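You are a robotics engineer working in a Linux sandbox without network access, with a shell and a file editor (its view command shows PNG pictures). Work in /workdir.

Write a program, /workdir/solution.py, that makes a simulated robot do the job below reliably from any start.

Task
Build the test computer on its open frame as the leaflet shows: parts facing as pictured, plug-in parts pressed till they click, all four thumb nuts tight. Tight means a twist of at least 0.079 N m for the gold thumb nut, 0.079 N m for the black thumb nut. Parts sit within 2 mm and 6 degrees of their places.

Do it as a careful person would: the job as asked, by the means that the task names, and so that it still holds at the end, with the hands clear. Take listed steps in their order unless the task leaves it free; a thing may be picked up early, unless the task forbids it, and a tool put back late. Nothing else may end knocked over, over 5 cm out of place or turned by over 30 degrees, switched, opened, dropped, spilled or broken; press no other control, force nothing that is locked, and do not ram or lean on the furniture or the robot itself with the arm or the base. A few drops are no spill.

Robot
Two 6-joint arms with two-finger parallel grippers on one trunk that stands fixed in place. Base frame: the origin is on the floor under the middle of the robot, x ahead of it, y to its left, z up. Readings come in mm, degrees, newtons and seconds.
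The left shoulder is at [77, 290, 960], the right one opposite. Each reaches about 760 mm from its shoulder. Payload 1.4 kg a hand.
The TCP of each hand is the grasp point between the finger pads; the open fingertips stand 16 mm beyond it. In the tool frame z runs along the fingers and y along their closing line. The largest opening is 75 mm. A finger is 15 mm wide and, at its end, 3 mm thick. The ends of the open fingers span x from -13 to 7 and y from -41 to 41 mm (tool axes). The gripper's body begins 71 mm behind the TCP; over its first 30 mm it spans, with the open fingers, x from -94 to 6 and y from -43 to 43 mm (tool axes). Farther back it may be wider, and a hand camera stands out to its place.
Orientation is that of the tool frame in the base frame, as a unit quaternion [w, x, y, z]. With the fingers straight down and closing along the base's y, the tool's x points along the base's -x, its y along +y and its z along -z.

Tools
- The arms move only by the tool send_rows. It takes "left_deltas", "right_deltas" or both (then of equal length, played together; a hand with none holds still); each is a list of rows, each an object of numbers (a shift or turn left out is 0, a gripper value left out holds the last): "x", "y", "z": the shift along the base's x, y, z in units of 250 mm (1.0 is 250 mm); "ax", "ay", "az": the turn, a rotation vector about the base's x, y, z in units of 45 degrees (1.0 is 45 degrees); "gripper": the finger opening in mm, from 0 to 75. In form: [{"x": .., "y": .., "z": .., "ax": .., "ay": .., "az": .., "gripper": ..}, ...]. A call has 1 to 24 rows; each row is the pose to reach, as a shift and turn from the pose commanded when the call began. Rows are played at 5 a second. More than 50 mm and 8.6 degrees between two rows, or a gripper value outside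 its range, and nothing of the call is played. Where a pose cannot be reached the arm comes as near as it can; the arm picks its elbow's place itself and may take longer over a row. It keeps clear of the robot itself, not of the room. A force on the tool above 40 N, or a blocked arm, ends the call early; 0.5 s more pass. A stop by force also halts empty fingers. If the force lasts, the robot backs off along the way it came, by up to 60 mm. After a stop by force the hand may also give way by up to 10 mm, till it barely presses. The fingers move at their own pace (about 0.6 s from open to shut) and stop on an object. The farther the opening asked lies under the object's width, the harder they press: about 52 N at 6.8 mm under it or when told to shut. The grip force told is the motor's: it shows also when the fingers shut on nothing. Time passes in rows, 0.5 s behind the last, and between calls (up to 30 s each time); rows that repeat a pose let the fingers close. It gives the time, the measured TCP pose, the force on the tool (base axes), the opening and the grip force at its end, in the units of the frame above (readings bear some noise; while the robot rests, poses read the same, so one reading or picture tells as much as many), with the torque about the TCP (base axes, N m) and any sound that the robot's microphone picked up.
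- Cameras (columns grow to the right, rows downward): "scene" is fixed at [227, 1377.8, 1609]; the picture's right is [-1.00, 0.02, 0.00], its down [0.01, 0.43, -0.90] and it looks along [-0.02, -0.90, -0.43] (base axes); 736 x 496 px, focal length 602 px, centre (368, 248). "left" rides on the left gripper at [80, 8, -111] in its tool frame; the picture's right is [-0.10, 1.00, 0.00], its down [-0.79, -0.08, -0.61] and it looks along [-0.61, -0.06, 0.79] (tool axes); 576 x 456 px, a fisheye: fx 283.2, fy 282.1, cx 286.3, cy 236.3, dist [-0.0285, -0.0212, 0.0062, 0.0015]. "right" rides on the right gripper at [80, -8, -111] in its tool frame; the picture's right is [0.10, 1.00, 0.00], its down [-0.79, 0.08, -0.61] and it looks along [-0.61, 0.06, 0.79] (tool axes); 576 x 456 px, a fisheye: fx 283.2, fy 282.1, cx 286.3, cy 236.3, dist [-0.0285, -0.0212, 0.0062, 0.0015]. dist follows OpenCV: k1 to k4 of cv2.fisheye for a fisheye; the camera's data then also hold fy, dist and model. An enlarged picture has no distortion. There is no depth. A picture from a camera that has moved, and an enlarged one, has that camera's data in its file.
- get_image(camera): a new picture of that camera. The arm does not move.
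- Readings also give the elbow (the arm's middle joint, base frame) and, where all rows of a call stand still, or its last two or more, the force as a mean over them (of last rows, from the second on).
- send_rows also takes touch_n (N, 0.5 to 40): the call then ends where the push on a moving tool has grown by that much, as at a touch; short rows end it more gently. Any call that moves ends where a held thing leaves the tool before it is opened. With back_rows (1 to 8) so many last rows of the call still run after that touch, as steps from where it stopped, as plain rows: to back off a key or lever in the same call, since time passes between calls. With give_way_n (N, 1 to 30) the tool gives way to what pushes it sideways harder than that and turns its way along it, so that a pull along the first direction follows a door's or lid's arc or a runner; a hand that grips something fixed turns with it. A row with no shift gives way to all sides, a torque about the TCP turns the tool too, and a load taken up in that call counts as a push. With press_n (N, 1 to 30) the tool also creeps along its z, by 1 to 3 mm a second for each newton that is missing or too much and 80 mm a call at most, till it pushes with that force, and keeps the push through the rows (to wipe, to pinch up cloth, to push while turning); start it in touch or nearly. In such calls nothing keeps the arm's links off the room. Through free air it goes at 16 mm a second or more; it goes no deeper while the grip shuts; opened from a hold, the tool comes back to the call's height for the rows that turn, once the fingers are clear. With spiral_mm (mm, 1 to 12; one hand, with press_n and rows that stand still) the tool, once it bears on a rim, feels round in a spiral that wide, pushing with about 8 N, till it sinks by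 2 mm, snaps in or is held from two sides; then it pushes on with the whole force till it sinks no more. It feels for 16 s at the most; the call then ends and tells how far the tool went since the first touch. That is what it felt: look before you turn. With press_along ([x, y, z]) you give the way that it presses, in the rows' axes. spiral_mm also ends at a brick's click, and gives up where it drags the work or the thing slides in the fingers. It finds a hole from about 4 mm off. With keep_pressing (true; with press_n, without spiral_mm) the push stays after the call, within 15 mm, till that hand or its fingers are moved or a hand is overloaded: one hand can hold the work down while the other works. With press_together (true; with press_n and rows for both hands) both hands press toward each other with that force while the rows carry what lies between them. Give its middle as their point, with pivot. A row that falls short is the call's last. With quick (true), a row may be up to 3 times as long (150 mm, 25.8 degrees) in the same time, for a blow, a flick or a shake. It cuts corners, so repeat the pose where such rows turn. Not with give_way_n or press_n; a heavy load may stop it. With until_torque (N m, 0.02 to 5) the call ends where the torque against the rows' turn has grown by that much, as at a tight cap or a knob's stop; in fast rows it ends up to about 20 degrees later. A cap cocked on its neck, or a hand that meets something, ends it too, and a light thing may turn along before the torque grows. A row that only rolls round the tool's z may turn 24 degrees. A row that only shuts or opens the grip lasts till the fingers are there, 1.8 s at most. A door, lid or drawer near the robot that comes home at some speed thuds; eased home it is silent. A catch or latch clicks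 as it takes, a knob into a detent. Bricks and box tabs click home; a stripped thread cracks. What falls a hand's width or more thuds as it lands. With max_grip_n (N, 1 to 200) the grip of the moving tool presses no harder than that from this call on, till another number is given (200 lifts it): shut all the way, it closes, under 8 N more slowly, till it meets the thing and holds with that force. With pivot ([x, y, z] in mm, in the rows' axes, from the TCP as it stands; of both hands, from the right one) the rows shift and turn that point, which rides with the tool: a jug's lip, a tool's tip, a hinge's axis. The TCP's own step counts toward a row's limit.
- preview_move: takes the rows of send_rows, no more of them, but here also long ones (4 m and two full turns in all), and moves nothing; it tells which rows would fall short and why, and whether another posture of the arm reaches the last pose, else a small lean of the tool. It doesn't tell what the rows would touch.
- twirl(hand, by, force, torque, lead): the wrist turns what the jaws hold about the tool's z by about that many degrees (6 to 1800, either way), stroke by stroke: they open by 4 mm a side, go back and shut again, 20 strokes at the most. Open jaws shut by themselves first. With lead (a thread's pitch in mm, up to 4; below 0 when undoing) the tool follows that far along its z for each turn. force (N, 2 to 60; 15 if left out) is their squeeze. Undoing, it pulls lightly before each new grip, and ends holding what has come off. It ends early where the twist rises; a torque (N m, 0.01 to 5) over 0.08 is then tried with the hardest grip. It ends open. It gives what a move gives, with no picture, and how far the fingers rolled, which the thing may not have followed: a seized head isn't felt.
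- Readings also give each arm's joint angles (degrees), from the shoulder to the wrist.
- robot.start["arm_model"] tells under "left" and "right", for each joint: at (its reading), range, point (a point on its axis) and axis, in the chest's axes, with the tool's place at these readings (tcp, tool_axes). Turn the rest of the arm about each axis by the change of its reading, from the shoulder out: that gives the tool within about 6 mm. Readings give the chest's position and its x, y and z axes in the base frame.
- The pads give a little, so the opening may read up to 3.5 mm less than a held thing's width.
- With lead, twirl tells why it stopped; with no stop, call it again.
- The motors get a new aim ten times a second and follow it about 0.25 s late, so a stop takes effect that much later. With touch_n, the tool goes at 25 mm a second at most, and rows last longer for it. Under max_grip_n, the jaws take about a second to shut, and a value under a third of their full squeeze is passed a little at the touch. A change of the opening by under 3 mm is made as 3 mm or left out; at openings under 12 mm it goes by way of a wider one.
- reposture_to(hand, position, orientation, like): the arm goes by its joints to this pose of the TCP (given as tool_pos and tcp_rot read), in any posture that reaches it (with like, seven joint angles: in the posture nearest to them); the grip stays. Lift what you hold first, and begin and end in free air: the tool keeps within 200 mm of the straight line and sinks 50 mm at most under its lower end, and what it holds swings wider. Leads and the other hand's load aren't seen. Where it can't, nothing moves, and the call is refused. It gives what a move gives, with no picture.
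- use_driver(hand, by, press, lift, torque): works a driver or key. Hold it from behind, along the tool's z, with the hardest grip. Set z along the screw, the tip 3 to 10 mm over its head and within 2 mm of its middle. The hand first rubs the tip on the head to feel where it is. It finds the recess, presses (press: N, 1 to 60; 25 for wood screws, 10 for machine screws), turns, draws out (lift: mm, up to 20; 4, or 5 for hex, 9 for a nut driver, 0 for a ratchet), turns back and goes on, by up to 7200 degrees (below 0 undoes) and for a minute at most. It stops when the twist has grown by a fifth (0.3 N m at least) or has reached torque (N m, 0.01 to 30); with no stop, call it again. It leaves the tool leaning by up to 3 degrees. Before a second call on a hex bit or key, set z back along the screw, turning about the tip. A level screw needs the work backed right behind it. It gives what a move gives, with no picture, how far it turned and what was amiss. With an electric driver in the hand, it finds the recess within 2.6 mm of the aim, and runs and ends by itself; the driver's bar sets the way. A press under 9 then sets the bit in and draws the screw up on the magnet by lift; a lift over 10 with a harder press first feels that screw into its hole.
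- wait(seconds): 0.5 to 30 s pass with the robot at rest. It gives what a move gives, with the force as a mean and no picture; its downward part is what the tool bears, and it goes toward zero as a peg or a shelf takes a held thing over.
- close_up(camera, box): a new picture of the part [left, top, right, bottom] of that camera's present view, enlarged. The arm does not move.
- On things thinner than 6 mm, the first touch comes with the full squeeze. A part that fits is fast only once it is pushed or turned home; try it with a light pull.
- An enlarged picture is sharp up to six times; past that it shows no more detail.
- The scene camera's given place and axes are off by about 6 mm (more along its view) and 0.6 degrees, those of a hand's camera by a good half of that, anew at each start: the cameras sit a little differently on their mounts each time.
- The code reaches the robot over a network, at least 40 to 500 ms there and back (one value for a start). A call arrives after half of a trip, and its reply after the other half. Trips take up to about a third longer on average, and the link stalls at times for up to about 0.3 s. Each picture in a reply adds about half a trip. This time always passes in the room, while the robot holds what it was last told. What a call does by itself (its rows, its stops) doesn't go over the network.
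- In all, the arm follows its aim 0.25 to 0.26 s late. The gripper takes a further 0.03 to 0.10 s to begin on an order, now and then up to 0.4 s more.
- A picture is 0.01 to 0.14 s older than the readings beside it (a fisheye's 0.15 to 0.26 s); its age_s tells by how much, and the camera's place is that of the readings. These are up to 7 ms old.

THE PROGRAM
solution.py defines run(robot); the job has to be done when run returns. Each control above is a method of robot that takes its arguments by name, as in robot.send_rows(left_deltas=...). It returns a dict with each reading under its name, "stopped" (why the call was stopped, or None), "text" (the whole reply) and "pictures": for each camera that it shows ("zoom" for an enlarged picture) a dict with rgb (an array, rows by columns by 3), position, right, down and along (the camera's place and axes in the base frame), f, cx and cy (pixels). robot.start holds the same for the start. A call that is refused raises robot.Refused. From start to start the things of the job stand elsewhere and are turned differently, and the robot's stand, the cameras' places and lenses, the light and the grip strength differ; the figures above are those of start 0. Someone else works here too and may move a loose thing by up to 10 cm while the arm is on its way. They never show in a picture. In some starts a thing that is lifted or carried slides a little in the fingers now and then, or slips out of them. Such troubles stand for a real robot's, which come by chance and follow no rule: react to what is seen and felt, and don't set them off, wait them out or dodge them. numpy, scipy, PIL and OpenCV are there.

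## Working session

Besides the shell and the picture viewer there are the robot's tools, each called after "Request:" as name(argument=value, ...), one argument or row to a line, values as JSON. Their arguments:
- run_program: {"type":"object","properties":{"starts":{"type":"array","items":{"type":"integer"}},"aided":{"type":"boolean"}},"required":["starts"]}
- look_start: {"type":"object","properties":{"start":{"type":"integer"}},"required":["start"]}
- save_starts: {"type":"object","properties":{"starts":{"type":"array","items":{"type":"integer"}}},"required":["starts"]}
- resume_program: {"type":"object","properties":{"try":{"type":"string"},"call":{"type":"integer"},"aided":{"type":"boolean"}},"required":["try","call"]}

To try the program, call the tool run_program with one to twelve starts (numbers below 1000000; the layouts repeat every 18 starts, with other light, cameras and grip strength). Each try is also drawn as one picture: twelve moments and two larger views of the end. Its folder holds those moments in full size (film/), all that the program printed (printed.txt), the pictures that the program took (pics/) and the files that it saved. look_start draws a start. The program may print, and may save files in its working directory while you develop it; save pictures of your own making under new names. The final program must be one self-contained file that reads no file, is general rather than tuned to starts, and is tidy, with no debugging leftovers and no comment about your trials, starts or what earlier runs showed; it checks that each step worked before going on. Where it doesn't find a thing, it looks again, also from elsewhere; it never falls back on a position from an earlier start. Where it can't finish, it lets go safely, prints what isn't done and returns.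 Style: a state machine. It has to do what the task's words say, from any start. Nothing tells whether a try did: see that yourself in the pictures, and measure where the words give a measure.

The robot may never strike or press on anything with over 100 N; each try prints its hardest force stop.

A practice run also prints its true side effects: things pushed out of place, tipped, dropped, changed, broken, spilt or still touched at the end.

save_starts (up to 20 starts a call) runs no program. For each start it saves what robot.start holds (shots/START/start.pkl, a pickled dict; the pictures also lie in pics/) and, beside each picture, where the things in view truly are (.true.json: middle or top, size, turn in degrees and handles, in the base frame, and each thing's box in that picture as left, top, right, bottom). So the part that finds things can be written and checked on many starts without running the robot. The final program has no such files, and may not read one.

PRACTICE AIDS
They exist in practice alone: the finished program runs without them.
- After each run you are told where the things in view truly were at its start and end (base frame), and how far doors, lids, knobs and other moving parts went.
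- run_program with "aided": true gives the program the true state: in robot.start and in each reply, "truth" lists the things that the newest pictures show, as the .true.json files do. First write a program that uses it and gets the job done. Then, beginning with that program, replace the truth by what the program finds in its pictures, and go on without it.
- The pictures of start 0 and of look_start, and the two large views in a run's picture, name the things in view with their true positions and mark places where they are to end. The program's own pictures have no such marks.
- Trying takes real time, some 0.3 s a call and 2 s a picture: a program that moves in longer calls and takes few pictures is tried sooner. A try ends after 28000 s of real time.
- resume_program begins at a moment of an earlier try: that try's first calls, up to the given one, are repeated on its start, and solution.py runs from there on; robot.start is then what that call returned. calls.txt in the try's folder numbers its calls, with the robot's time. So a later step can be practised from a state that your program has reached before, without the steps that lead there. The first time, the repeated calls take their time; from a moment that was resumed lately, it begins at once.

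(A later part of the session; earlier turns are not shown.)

```bash
cd /workdir && wc -l src/*.py && cat src/j_job.py
```

```text
   149 src/a_geom.py
    85 src/b_kin.py
   544 src/c_vision.py
   218 src/d_models.py
   115 src/d_parts.py
   182 src/e_world.py
   260 src/f_arm.py
   464 src/g_sight.py
   553 src/h_plan.py
   261 src/h_slide.py
   788 src/i_skills.py
   286 src/j_job.py
  3905 total


# ------------------------------------------------------------------- the job

class Job:
    """The build as a state machine. Each state is a method that gives the name of the next one."""

    PATIENCE, PRESSES = 12, 6

    def __init__(self, robot):
        self.robot, self.scene = robot, Scene(robot)
        self.skills = Skills(self.scene)
        self.planner, self.arms = self.skills.planner, self.scene.arms
        self.steps = seats(self.scene.computer)
        self.goal = self.thing = self.move = self.hand = self.berth = self.failed = None
        self.pulls, self.lookouts, self.coaxings, self.examinations, self.start_afresh = 8, -1, 0, 0, False
        self.state, self.troubles, self.searches = "survey", 0, 0
        self.shunned, self.set_aside, self.pressed_again = [], [], []

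    def advance(self):
        try:
            self.state = getattr(self, self.state)()
        except Exception as trouble:
            print(f"Trouble in '{self.state}': {trouble}")
            trace("why", trouble, (Trouble, self.robot.Refused))
            self.troubles, self.failed = self.troubles + 1, self.state
            self.state = "recover" if self.troubles < self.PATIENCE else "finish"

    def survey(self):
        for arm in self.arms:
            self.skills.park(arm)
        for arm, outlook in itertools.product(self.arms, OUTLOOKS):
            self.skills.look_from(arm, outlook, first=True)
        return "choose"

    def choose(self):
        """Takes up the next step of the leaflet, once the frame stands within easy reach."""
        if self.loosened():
            return "press_again"
        if not self.steps:
            return "finish"
        self.goal = self.steps[0]
        if self.scene.computer.local is None or (self.searches < 3 and self.strays()):
            return "search"
        if self.lookouts < 2 * len(NOOKS) - 1 and len(self.scene.placed()) < len(self.scene.things):
            return "search"
        if any(arm.load and (self.start_afresh or not self.pulls and arm.load.name != self.goal.name) for arm in self.arms):
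            self.goal = Aside(None)
            return self.decide([])
        self.start_afresh = False
        if self.pulls:
            return "arrange"
        things = [thing for thing in self.scene.named(self.goal.name) if thing.local is not None]
        for thing in things:
            if thing.hand is None and not (thing.certain or lies_flat(thing) or self.examinations > 6):
                self.thing = thing
                return "examine"
            if thing.hand is None and gap(thing.pose, self.skills.place(self.goal))[0] < 9 + self.goal.rim * self.goal.plugged:
                self.thing = thing
                if self.goal.screwed or self.goal.fast:
                    return "accept" if self.goal.fast else "tighten"
                self.goal.align(thing)
                across, heights = self.skills.miss(thing, self.goal)
                if self.goal.plugged and self.goal.holds(norm(across), *heights) and self.goal.presses < self.PRESSES:
                    return "press"
        return self.decide(things) if things else "search"

    def unclicked(self):
        """How many of the fitted plug-in parts have not clicked, or have popped out again."""
        return sum(seat.plugged for seat in self.scene.fitted) - self.scene.ear.clicks

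    def loosened(self):
        """Whether a fitted part has popped out and the hands are free to see to it."""
        free = self.scene.computer.local is not None and not any(arm.load for arm in self.arms)
        return free and self.scene.ear.popped is not None and self.unclicked() > 0 and len(self.pressed_again) < 10

    def strays(self):
        """The things that have gone missing since they were seen."""
        return [thing for thing in self.scene.things if thing.local is None and thing.last is not None]

    def decide(self, things):
        """Plans for the one of some things that is easiest to bring to the goal."""
        held = [arm.load for arm in self.arms if arm.load is not None]
        moves = [(self.planner.plan(thing, self.goal, self.shunned), thing) for thing in held or things]
        self.move, self.thing = min(moves, key=lambda entry: entry[0].cost if entry[0] else np.inf)
        trace("choose", self.thing.name, *((self.move.action, self.move.arm.side, self.move.cost, self.move.opening, (self.move.place @ self.move.grasp)[:3, 2], self.move.place[:3, 3]) if self.move else ()))
        return self.move.action if self.move else "shed" if held else "coax"

    def arrange(self):
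        """Clears the way for the frame and plans the next pull at it."""
        computer = self.scene.computer
        self.berth = self.planner.berth() if self.berth is None else self.berth
        lane = self.planner.lane(self.berth, 22.0)
        things = [thing for thing in self.scene.placed() if thing is not computer and self.scene.is_loose(thing)
                  and lane.distance(apply(thing.pose, thing.shape.corners)).min() <= (-22.0 if thing.shape.radius > 40 else 0.0)]
        if self.planner.remoteness(computer.pose, self.berth) > (25.0 if self.berth[0, 3] < 460 else 12.0) or any(arm.load for arm in self.arms):
            if things and self.troubles < 3 or any(arm.load for arm in self.arms):
                self.goal = Aside(Relief([(lane, pose()), *self.planner.reserved()]))
                return self.decide(things)
            self.move = self.planner.pull(self.berth)
            trace("pull", gap(computer.pose, self.berth), *((self.move.arm.side, self.move.shift, self.move.grasp[:3, 3]) if self.move else ()))
            if self.move is not None:
                self.pulls -= 1
                return "draw"
        self.pulls = 0
        return "choose"

    def draw(self):
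        self.skills.draw(self.move)
        return "choose"

    def search(self):
        """Looks round for what is missing: first where a thing was last, then from another place each time."""
        self.searches += 1
        if self.searches > 44:
            raise Trouble(f"no {self.goal.name} is to be seen")
        if self.strays() and self.searches % 12 in (1, 2):
            self.skills.look_over(self.strays()[0], (0, 50, -50)[self.searches % 3])
        else:
            self.lookouts += 1
            rounds, k = divmod(self.lookouts // 2, len(NOOKS + OUTLOOKS))
            (x, y, z), yaw, pitch = (NOOKS + OUTLOOKS)[k]
            self.skills.look_from(self.arms[self.lookouts % 2], ((x, y - 25 * (rounds % 3), z), yaw + 15 * (rounds % 3), pitch))
        return "choose"

    def examine(self):
        """Finds out which way round the fan stands."""
        self.examinations += 1
        self.skills.examine(self.thing, (30, 0, -30)[self.examinations % 3])
        return "choose"

    def coax(self):
        """Plans for a thing that no grasp fits."""
        self.coaxings += 1
        self.move = Coaxer(self.planner).plan(self.thing) if self.thing.hand is None and self.coaxings < 40 else None
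        if self.move is None:
            return "make_room"
        trace("coax", self.thing.name, self.move.action, self.move.arm.side, self.move.cost, self.move.opening, self.move.shift, self.move.place[:3, 3])
        return self.move.action

    def make_room(self):
        """Sets aside the nearest part that hems a thing in."""
        def apart(other):
            return other.shape.distance(apply(inverse(other.pose) @ self.thing.pose, self.thing.shape.corners)).min()

        others = [other for other in self.scene.placed() if other not in (self.thing, self.scene.computer, *self.set_aside)]
        for other in sorted(others, key=apart) if self.thing.hand is None else ():
            self.move = self.planner.plan(other, Aside(None), self.shunned) if apart(other) < 45 else None
            if self.move is not None:
                self.thing = other
                self.set_aside.append(other)
                return "pick"
        raise Trouble(f"the {self.thing.name} cannot be got hold of")

    def drag(self):
        self.skills.drag(self.move, self.thing)
        return "choose"

    def shove(self):
        self.skills.shove(self.move, self.thing)
        return "choose"

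    def tip_up(self):
        self.skills.tip_up(self.move, self.thing)
        return "choose"

    def pick(self):
        self.skills.pick(self.move, self.thing)
        return "choose"

    def put_down(self):
        self.skills.put_down(self.move)
        return "choose"

    def shed(self):
        self.skills.shed(next(arm for arm in self.arms if arm.load))
        return "choose"

    def hand_over(self):
        self.skills.hand_over(self.move, self.thing)
        return "choose"

    def deliver(self):
        if isinstance(self.goal, Aside):
            return "put_down"
        self.goal.local, self.hand = inverse(self.scene.computer.pose) @ self.move.place, self.move.arm
        if self.goal.screwed:
            self.skills.fasten(self.move, self.goal)
            return "tighten"
        self.goal.presses = 0
        self.skills.fit(self.move, self.goal)
        return "check"

    def tighten(self):
        self.hand = self.skills.tighten(self.thing, self.goal)
        return "check"

    def check(self):
        """A part is done when it is seen in its place and, if it is to, has clicked or got tight."""
        seat = self.goal
        across, low, high = self.skills.inspect(self.hand, self.thing, seat)
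        if seat.plugged and not seat.fast and seat.holds(across, low, high) and seat.presses < self.PRESSES:
            weak = seat.forces and seat.hardest < max(seat.forces)
            if seat.name == "fan" and seat.presses == 2:
                self.thing.certain = False
                return "choose"
            return "refit" if weak and low > 4.0 and not seat.presses else "press"
        if not seat.fast and (across > 2.0 or high > min(2.0, 0.52 * seat.rim) or low + high > seat.rim):
            if across == np.inf:
                self.thing.forget()
            raise Trouble(f"the {self.thing.name} does not sit right")
        return "accept"

    def accept(self):
        self.skills.join(self.thing, self.steps.pop(0))
        self.troubles, self.searches, self.coaxings, self.shunned, self.set_aside = 0, 0, 0, [], []
        return "choose"

    def refit(self):
        self.goal.presses += 1
        self.move = self.planner.plan(self.thing, self.goal)
        if self.move is not None:
            self.hand = self.move.arm
            self.skills.refit(self.move, self.thing, self.goal)
        return "check" if self.thing.local is not None else "choose"

    def press(self):
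        if self.loosened():
            return "press_again"
        try:
            self.hand = self.skills.press(self.thing, self.goal)
        finally:
            self.goal.presses += 1
        return "check"

    def press_again(self):
        """Presses the fitted part that is most likely the one that has popped out."""
        def unlikeliness(seat):
            top = apply(self.skills.place(seat), self.scene.fitted[seat].kind.crown)
            return norm(top - self.scene.ear.popped) + 60.0 * self.pressed_again.count(seat)

        seat = min((seat for seat in self.scene.fitted if seat.plugged), key=unlikeliness)
        seat.presses = min(self.pressed_again.count(seat), 2)
        self.pressed_again.append(seat)
        self.skills.press_again(seat)
        if self.unclicked() <= 0:
            self.pressed_again = []
        return "choose"

    def recover(self):
        """Gets the hands clear and has the next try go another way."""
        if self.move is not None and self.failed in ("pick", "hand_over", "draw"):
            self.shunned.append((self.move.arm, self.move.grasp))
        for arm in self.arms:
            self.skills.get_clear(arm)
        self.start_afresh = self.troubles % 2 == 0
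        if any(arm.load and not self.scene.look_at(arm, arm.load, SLIDING, SLIPPED, 0.33 + 0.12 * self.start_afresh) for arm in self.arms):
            return "shed"
        lying = self.thing is not None and self.thing.local is not None and self.thing.hand is None
        return "review" if lying and self.failed in ("pick", "drag", "shove", "tip_up") else "choose"

    def review(self):
        """Looks what a mishap has done to a thing and its neighbours."""
        self.scene.distrust(self.thing.middle)
        self.skills.look_over(self.thing, (0, 40, -40)[self.troubles % 3])
        return "choose"

    def finish(self):
        """Leaves the hands empty and clear of everything."""
        for arm in sorted(self.arms, key=lambda arm: arm.load is None):
                if self.steps:
                    self.skills.get_clear(arm)
                if arm.load is not None:
                    self.skills.lay_down(arm)
                self.skills.park(arm)
        for step in self.steps:
            print(f"Not done: the {step.name}")
        if self.unclicked() > 0:
            print(f"Not done: {self.unclicked()} of the plug-in parts sit in their sockets but were not heard to click home")


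def run(robot):
    job = Job(robot)
    while job.state is not None:
        job.advance()
```

```bash
cd /workdir && cat src/d_parts.py src/e_world.py
```

```text
# --------------------------------------------------------------------- kinds

class Pinch:
    """Two opposite faces for the fingers: their middle, the direction across them, their measures and a cost."""

    def __init__(self, middle, across, width, length, height, bites=(7.0, 13.0, 22.0), up=UP, cost=0.0):
        self.middle, self.across, self.width, self.cost = np.array(middle, float), np.array(across, float), width, cost
        self.face = np.array([np.cross(up, across), up], float)
        self.size, self.bites = np.array([length, height], float), bites


class Mark:
    """A telling colour of a shape, where it is and about how much of it shows."""

    def __init__(self, shape, colour):
        marked = [solid for solid in shape.solids if np.abs(solid.colour - colour).max() < 25]
        areas = np.array([ConvexHull(solid.corners).area for solid in marked])
        self.colour, self.patch = colour, min(areas.sum() / 4, 1.5 * shape.radius ** 2)
        self.at = marked[areas.argmax()].corners.mean(0) if areas.max() > 0.4 * areas.sum() else shape.middle


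class Kind:
    """A sort of thing: its shape, telling colours, weight in newtons, how often it repeats round z and where to press it."""

    def __init__(self, shape, colours, weight, pinches=(), repeats=1, centre=None, rests=None, crown=(0, 0), bored=False):
        self.shape, self.weight, self.pinches, self.repeats, self.bored = shape, weight, pinches, repeats, bored
        self.marks = [Mark(shape, colour) for colour in np.reshape(colours, (-1, 3)).astype(float)]
        self.centre = shape.middle if centre is None else np.array(centre, float)
        self.rests = rests or self.find_rests()
        above = np.array([(*crown, 150.0)]) + [(x, y, 0) for x in (-3, 0, 3) for y in (-3, 0, 3)]
        self.crown = np.array([*crown, 150 - min(150, *(shape.cast(point, -UP[None])[0][0] for point in above))])

    def skin(self):
        """Points on its outside, for checking that it is carried clear."""
        hull = ConvexHull(self.shape.corners)
        sides = self.shape.corners[np.vstack([hull.simplices[:, :2], hull.simplices[:, 1:], hull.simplices[:, ::2]])]
        points = np.vstack([self.shape.corners[hull.vertices], points_along(sides, 6.0)[0]])
        return points[spaced(points, range(len(points)), 9.0, 400)]

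    def stands(self):
        """The poses in which it may be left. A small thing may also be left leaning, to fall onto its foot."""
        turns = [pose(axes=rz(angle)) for angle in range(0, 360, 360 // min(self.repeats, 4))]
        stands = [rest @ each for rest in self.rests for each in ([pose()] if rest[2, 2] > 0.99 else turns) if rest[2, 2] > -0.9]
        leaning = [pose(axes=turn(21.0 * rz(angle)[:, 0])) for angle in range(0, 360, 90) if self.shape.radius < 20]
        return stands, [raised(frame, -apply(frame, self.shape.corners)[:, 2].min()) for frame in leaning]

    def find_rests(self):
        """The poses in which it lies firmly on a level top, upright ones first."""
        hull = ConvexHull(self.shape.corners)
        rests, seen = [], []
        for plane in sorted(hull.equations, key=lambda plane: plane[2]):
            down = plane[:3]
            key = np.r_[down[2], math.hypot(*down[:2]) * np.exp(1j * self.repeats * math.atan2(down[1], down[0]))]
            if any(np.abs(key - other).max() < 0.1 for other in seen):
                continue
            hinge = np.cross(down, -UP) if abs(down[2]) < 0.9999 else np.array([1.0, 0.0, 0.0])
            rest = pose(axes=turn(unit(hinge) * math.degrees(math.acos(np.clip(-down[2], -1, 1)))))
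            centre, corners = apply(rest, self.centre), apply(rest, self.shape.corners)
            floor = corners[:, 2].min()
            foot = cv2.convexHull(corners[corners[:, 2] < floor + 0.1, :2].astype(np.float32))
            if cv2.pointPolygonTest(foot, tuple(centre[:2]), True) > 0.09 * (centre[2] - floor):
                seen.append(key)
                rests.append(shifted(rest, (-centre[0], -centre[1], -floor)))
        return rests


ALONG_X, ALONG_Y = (1, 0, 0), (0, 1, 0)


def square_pinches(width, zs):
    return [Pinch((0, 0, sum(zs) / 2), across, width, width, zs[1] - zs[0]) for across in (ALONG_X, ALONG_Y)]


def nut_kind(colour):
    pinches = [Pinch((0, 0, 6.8), rz(angle)[:, 0], 13.5, 13.5, 13.5, (7.0, 10.0)) for angle in range(0, 180, 15)]
    return Kind(nut_model(colour), colour, 0.1, pinches, 16, bored=True)


def catalogue():
    spacers = [Pinch((x, y, PLATE_TOP + 5), rz(angle)[:, 0], 8.5, 9, 10, (7.5,)) for x, y in STUDS for angle in (0, 60, 120)]
    board = [Pinch((-53.5, 0, 3.5), ry(-lean)[:, 0], 27.3, 50, 7, (6.0 - 0.15 * lean,), ry(-lean)[:, 2], 5.0 * lean) for lean in (0, 3)]
    cooler = [Pinch((0, 0, 70.6), ALONG_X, 35.8, 79.8, 70.3), *square_pinches(37, (0, 13)),
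              *(Pinch((0, y, 70.6), UP, 70.3, 50, 35.8, (9.0, 13.0), ALONG_X) for y in (-6, 0, 6)),
              *(Pinch((x, side * 41.8, 39), ALONG_Y, 3, 26, 14, (10.0, 12.0)) for x in (-28, -30, -32) for side in (1, -1))]
    card = [Pinch((-11, 7.5, 41), ALONG_Y, 16.7, 109, 50), Pinch((-11, 8.3, 41.1), UP, 49.8, 50, 15, (11.0,), ALONG_Y),
            Pinch((0, 0, 34), UP, 68, 50, 3.4, (6.2,), ALONG_Y)]
    processor = [*(Pinch((0, 0, 2.3), across, 40, 26, 4.7, (4.0,)) for across in (ALONG_X, ALONG_Y)),
                 Pinch((0, 0, 2.35), UP, 4.7, 37, 37, (11.0,), ALONG_X)]
    contact_frame = [Pinch((0, 0, 3.5), ALONG_X, 54, 50, 7, (6.0, 8.0)),
                     *(Pinch((0, side * 45, 3.5), ALONG_X, 18, 12, 7, (6.0, 8.0)) for side in (1, -1)),
                     *(Pinch((side * 23, 0, 3.5), UP, 7, 50, 8, (9.0,), ALONG_X) for side in (1, -1))]
    return {
        "frame": Kind(frame_model(), (60, 61, 61), 24.0, spacers),
        "mainboard": Kind(board_model(), GREEN, 3.4, board, centre=(15, 0, 5)),
        "gold nut": nut_kind(GOLD),
        "black nut": nut_kind(BLACK),
        "processor": Kind(processor_model(), (SILVER, GREEN, SCARLET), 0.3, processor),
        "contact frame": Kind(contact_frame_model(), RED, 0.3, contact_frame, 2),
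        "heat sink": Kind(heat_sink_model(), (34, 57, 96), 0.1, square_pinches(20, (0, 17.9)), 4, (0, 0, 7)),
        "power module": Kind(power_model(), ((175, 148, 50), GREY), 0.3, [Pinch((-8, 0.2, 24), ALONG_Y, 8.1, 30, 25),
                                                                          Pinch((0, 0, 5.5), ALONG_X, 50, 8, 11, (6.5,))]),
        "memory": Kind(memory_model(), (94, 72, 140), 0.3, [Pinch((0, 0, 20), ALONG_X, 7, 129, 24),
                                                            Pinch((0, 0, 16.4), UP, 32.8, 50, 6.8, (5.8,), ALONG_X)]),
        "cooler": Kind(cooler_model(), (COPPER, BLACK), 2.5, cooler, centre=(-3, 0, 52)),
        "fan": Kind(fan_model(), (46, 48, 48), 0.8, [Pinch((0, 0, 0), ALONG_X, 25, 80, 80)],
                    rests=[*(pose((0, 0, 40), rx(roll)) for roll in (0, 90, -90, 180)), *(pose((0, 0, 12.5), ry(tilt)) for tilt in (90, -90))]),
        "button": Kind(button_model(), BLACK, 0.1, square_pinches(16, (0.8, 17.1)), 4),
        "drive": Kind(drive_model(), (70, 126, 130), 0.6, [Pinch((0, 0, 50), ALONG_Y, 7, 70, 100),
                                                           Pinch((0, 0, 40), ALONG_X, 70, 7, 50, (6.0,))]),
        "card": Kind(card_model(), ((128, 60, 62), BLACK), 1.5, card, crown=(0, 9.5)),
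    }


# ------------------------------------------------------- what is known, and how well

class Belief:
    """A Kalman filter over the arms' calibration and the poses of all things."""

    def __init__(self):
        self.covariance = np.zeros((0, 0))
        self.members = []

    def enrol(self, member, covariance):
        size = len(self.covariance)
        member.slot = slice(size, size + len(covariance))
        self.covariance = np.pad(self.covariance, (0, len(covariance)))
        self.members.append(member)
        self.reset(member, covariance)

    def reset(self, member, covariance):
        self.covariance[member.slot] = self.covariance[:, member.slot] = 0.0
        self.covariance[member.slot, member.slot] = covariance

    def loosen(self, member, covariance):
        self.covariance[member.slot, member.slot] += covariance

    def derive(self, member, rows, covariance):
        """Makes a member's error follow from the others', to within a covariance."""
        shared = rows @ self.covariance
        self.covariance[member.slot], self.covariance[:, member.slot] = shared, shared.T
        self.covariance[member.slot, member.slot] = shared @ rows.T + covariance

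    def rows(self, member, block):
        result = np.zeros((len(block), len(self.covariance)))
        result[:, member.slot] = block
        return result

    def doubt(self, rows):
        return rows @ self.covariance @ rows.T

    def learn(self, rows, prior, value, posterior):
        """Takes in what has been learnt of a quantity: its prior covariance, its value and its new covariance."""
        gain = np.linalg.solve(prior, rows @ self.covariance).T
        change = gain @ value
        for member in self.members:
            member.correct(change[member.slot])
        self.covariance -= gain @ (prior - posterior) @ gain.T
        self.covariance = (self.covariance + self.covariance.T) / 2

    def tie(self, rows, covariance):
        """Takes in that a quantity is as expected, to within a covariance."""
        prior = self.doubt(rows) + covariance
        self.learn(rows, prior, np.zeros(len(rows)), np.zeros_like(prior))


class Posture:
    """Joint readings and the direction in which each joint moved last."""

    def __init__(self, q, trend):
        self.q, self.trend = np.array(q, float), np.array(trend, float)


class Calibration:
    """Where a hand and its camera truly are for given joint readings."""

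    STAND, JOINTS, DRIFT, MOUNT = slice(0, 6), slice(6, 36), slice(30, 36), slice(36, 42)
    WANDER = np.array([0.07, 0.1, 0.12, 0.25, 0.2, 0.2])
    SPREAD = np.concatenate([(1.0, 1.0, 2.0, 0.15, 0.15, 0.15), (0.5, 0.8, 1.5, 3.0, 1.8, 2.0),
                             (0.2, 0.4, 0.3, 0.6, 1.2, 0.3), (0.01, 0.6, 1.0, 3.0, 5.0, 12.0),
                             (0.08, 0.05, 0.03, 0.05, 0.06, 0.05), WANDER, (3.0, 3.0, 3.5, 0.35, 0.35, 0.5)])
    USUAL = np.array([0.0, 30.0, 80.0, 50.0, 90.0, 0.0])

    def __init__(self, chain, mount, belief):
        self.chain, self.mount, self.belief = chain, mount, belief
        self.values = np.zeros(len(self.SPREAD))
        belief.enrol(self, np.diag(self.SPREAD ** 2))

    def correct(self, change):
        self.values = self.values + change

    def terms(self, posture):
        """Each joint's error is made of an offset, a scale error, sag, backlash and a slow drift."""
        points, hinges, tool = self.chain.links(posture.q)
        weight = (np.cross(UP, apply(tool, (-35.0, 0.0, -95.0)) - points) * hinges).sum(1) / 300
        return np.hstack([np.eye(6), np.diag((posture.q - self.USUAL) / 50), np.diag(weight),
                          np.diag(posture.trend), np.eye(6)])

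    def stand(self):
        return twisted(np.eye(4), self.chain.base, self.values[self.STAND])

    def errors(self, posture):
        return self.terms(posture) @ self.values[self.JOINTS]

    def tool(self, posture):
        return self.stand() @ self.chain.tool(posture.q + self.errors(posture))

    def eye(self, posture):
        return self.tool(posture) @ twisted(self.mount, self.mount[:3, 3], self.values[self.MOUNT])

    def tool_rows(self, posture, point):
        """How the hand's twist about a point depends on the filter's state."""
        points, hinges, _ = self.chain.links(posture.q + self.errors(posture))
        points, hinges = apply(self.stand(), points), hinges @ self.stand()[:3, :3].T
        block = np.zeros((6, len(self.values)))
        block[:, self.STAND] = lever(pose(points[0]), point)
        block[:, self.JOINTS] = np.vstack([np.radians(np.cross(hinges, point - points)).T, hinges.T]) @ self.terms(posture)
        return self.belief.rows(self, block)

    def eye_rows(self, posture, point):
        rows = self.tool_rows(posture, point)
        rows[:, self.slot][:, self.MOUNT] = lever(pose(self.eye(posture)[:3, 3], self.tool(posture)[:3, :3]), point)
        return rows

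    def wander(self, distance):
        """Lets the drift forget itself over a distance (degrees) that the joints have moved."""
        keep = math.exp(-distance / 60.0)
        index = np.arange(self.slot.start, self.slot.stop)[self.DRIFT]
        covariance = self.belief.covariance
        covariance[index] *= keep
        covariance[:, index] *= keep
        covariance[index, index] += (1 - keep ** 2) * self.WANDER ** 2
        self.values[self.DRIFT] *= keep

    def exact(self, tool, trend=np.zeros(6)):
        """Joint readings at which the hand truly has a pose."""
        true = q = self.chain.joints(inverse(self.stand()) @ tool)
        for _ in range(3):
            q = true - self.errors(Posture(q, trend))
        return q

    def roughly(self, tools):
        """Joint readings, to about a degree, for many true poses."""
        true = self.chain.joints(inverse(self.stand()) @ tools)
        offsets, scales = self.values[self.JOINTS].reshape(5, 6)[:2]
        return true - offsets - scales * (true - self.USUAL) / 50

    def leeway(self, tools):
        return leeway(self.roughly(tools))


class Thing:
    """A thing on the bench or in a hand. Its pose is kept in the world, or in the tool frame while it is held."""

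    def __init__(self, name, kind, belief):
        self.name, self.kind, self.shape, self.belief = name, kind, kind.shape, belief
        self.local, self.hand, self.width, self.seen, self.last, self.certain = None, None, 0.0, False, None, True
        belief.enrol(self, np.zeros((6, 6)))

    @property
    def pose(self):
        return self.local if self.hand is None else self.hand.tool @ self.local

    @property
    def middle(self):
        return apply(self.pose, self.shape.middle)

    def put(self, local, covariance, hand=None):
        self.local, self.hand, self.seen = local, hand, self.seen and hand is None
        self.belief.reset(self, covariance)

    def put_on(self, carrier, local, covariance):
        self.local, self.hand = carrier.pose @ local, None
        self.belief.derive(self, carrier.rows(self.middle), covariance)

    def square_up(self):
        """Of the poses that look the same, takes the one that is most like a listed way of resting."""
        poses = [self.local @ pose(axes=rz(360 * k / self.kind.repeats)) for k in range(self.kind.repeats)]
        if self.kind.repeats > 4 and 45 < lean(self.local) < 135:
            self.local = max(poses, key=lambda frame: max(frame[2, :3] @ rest[2, :3] for rest in self.kind.rests))

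    def forget(self):
        self.last, self.local, self.hand, self.seen = self.pose, None, None, False

    def correct(self, change):
        if self.local is not None:
            self.local = twisted(self.local, apply(self.local, self.shape.middle), change)

    def rows(self, point):
        """How the thing's twist about a point depends on the filter's state."""
        if self.hand is None:
            return self.belief.rows(self, lever(pose(self.middle), point))
        own = self.belief.rows(self, lever(pose(self.middle, self.hand.tool[:3, :3]), point))
        return own + self.hand.calibration.tool_rows(self.hand.posture, point)
```

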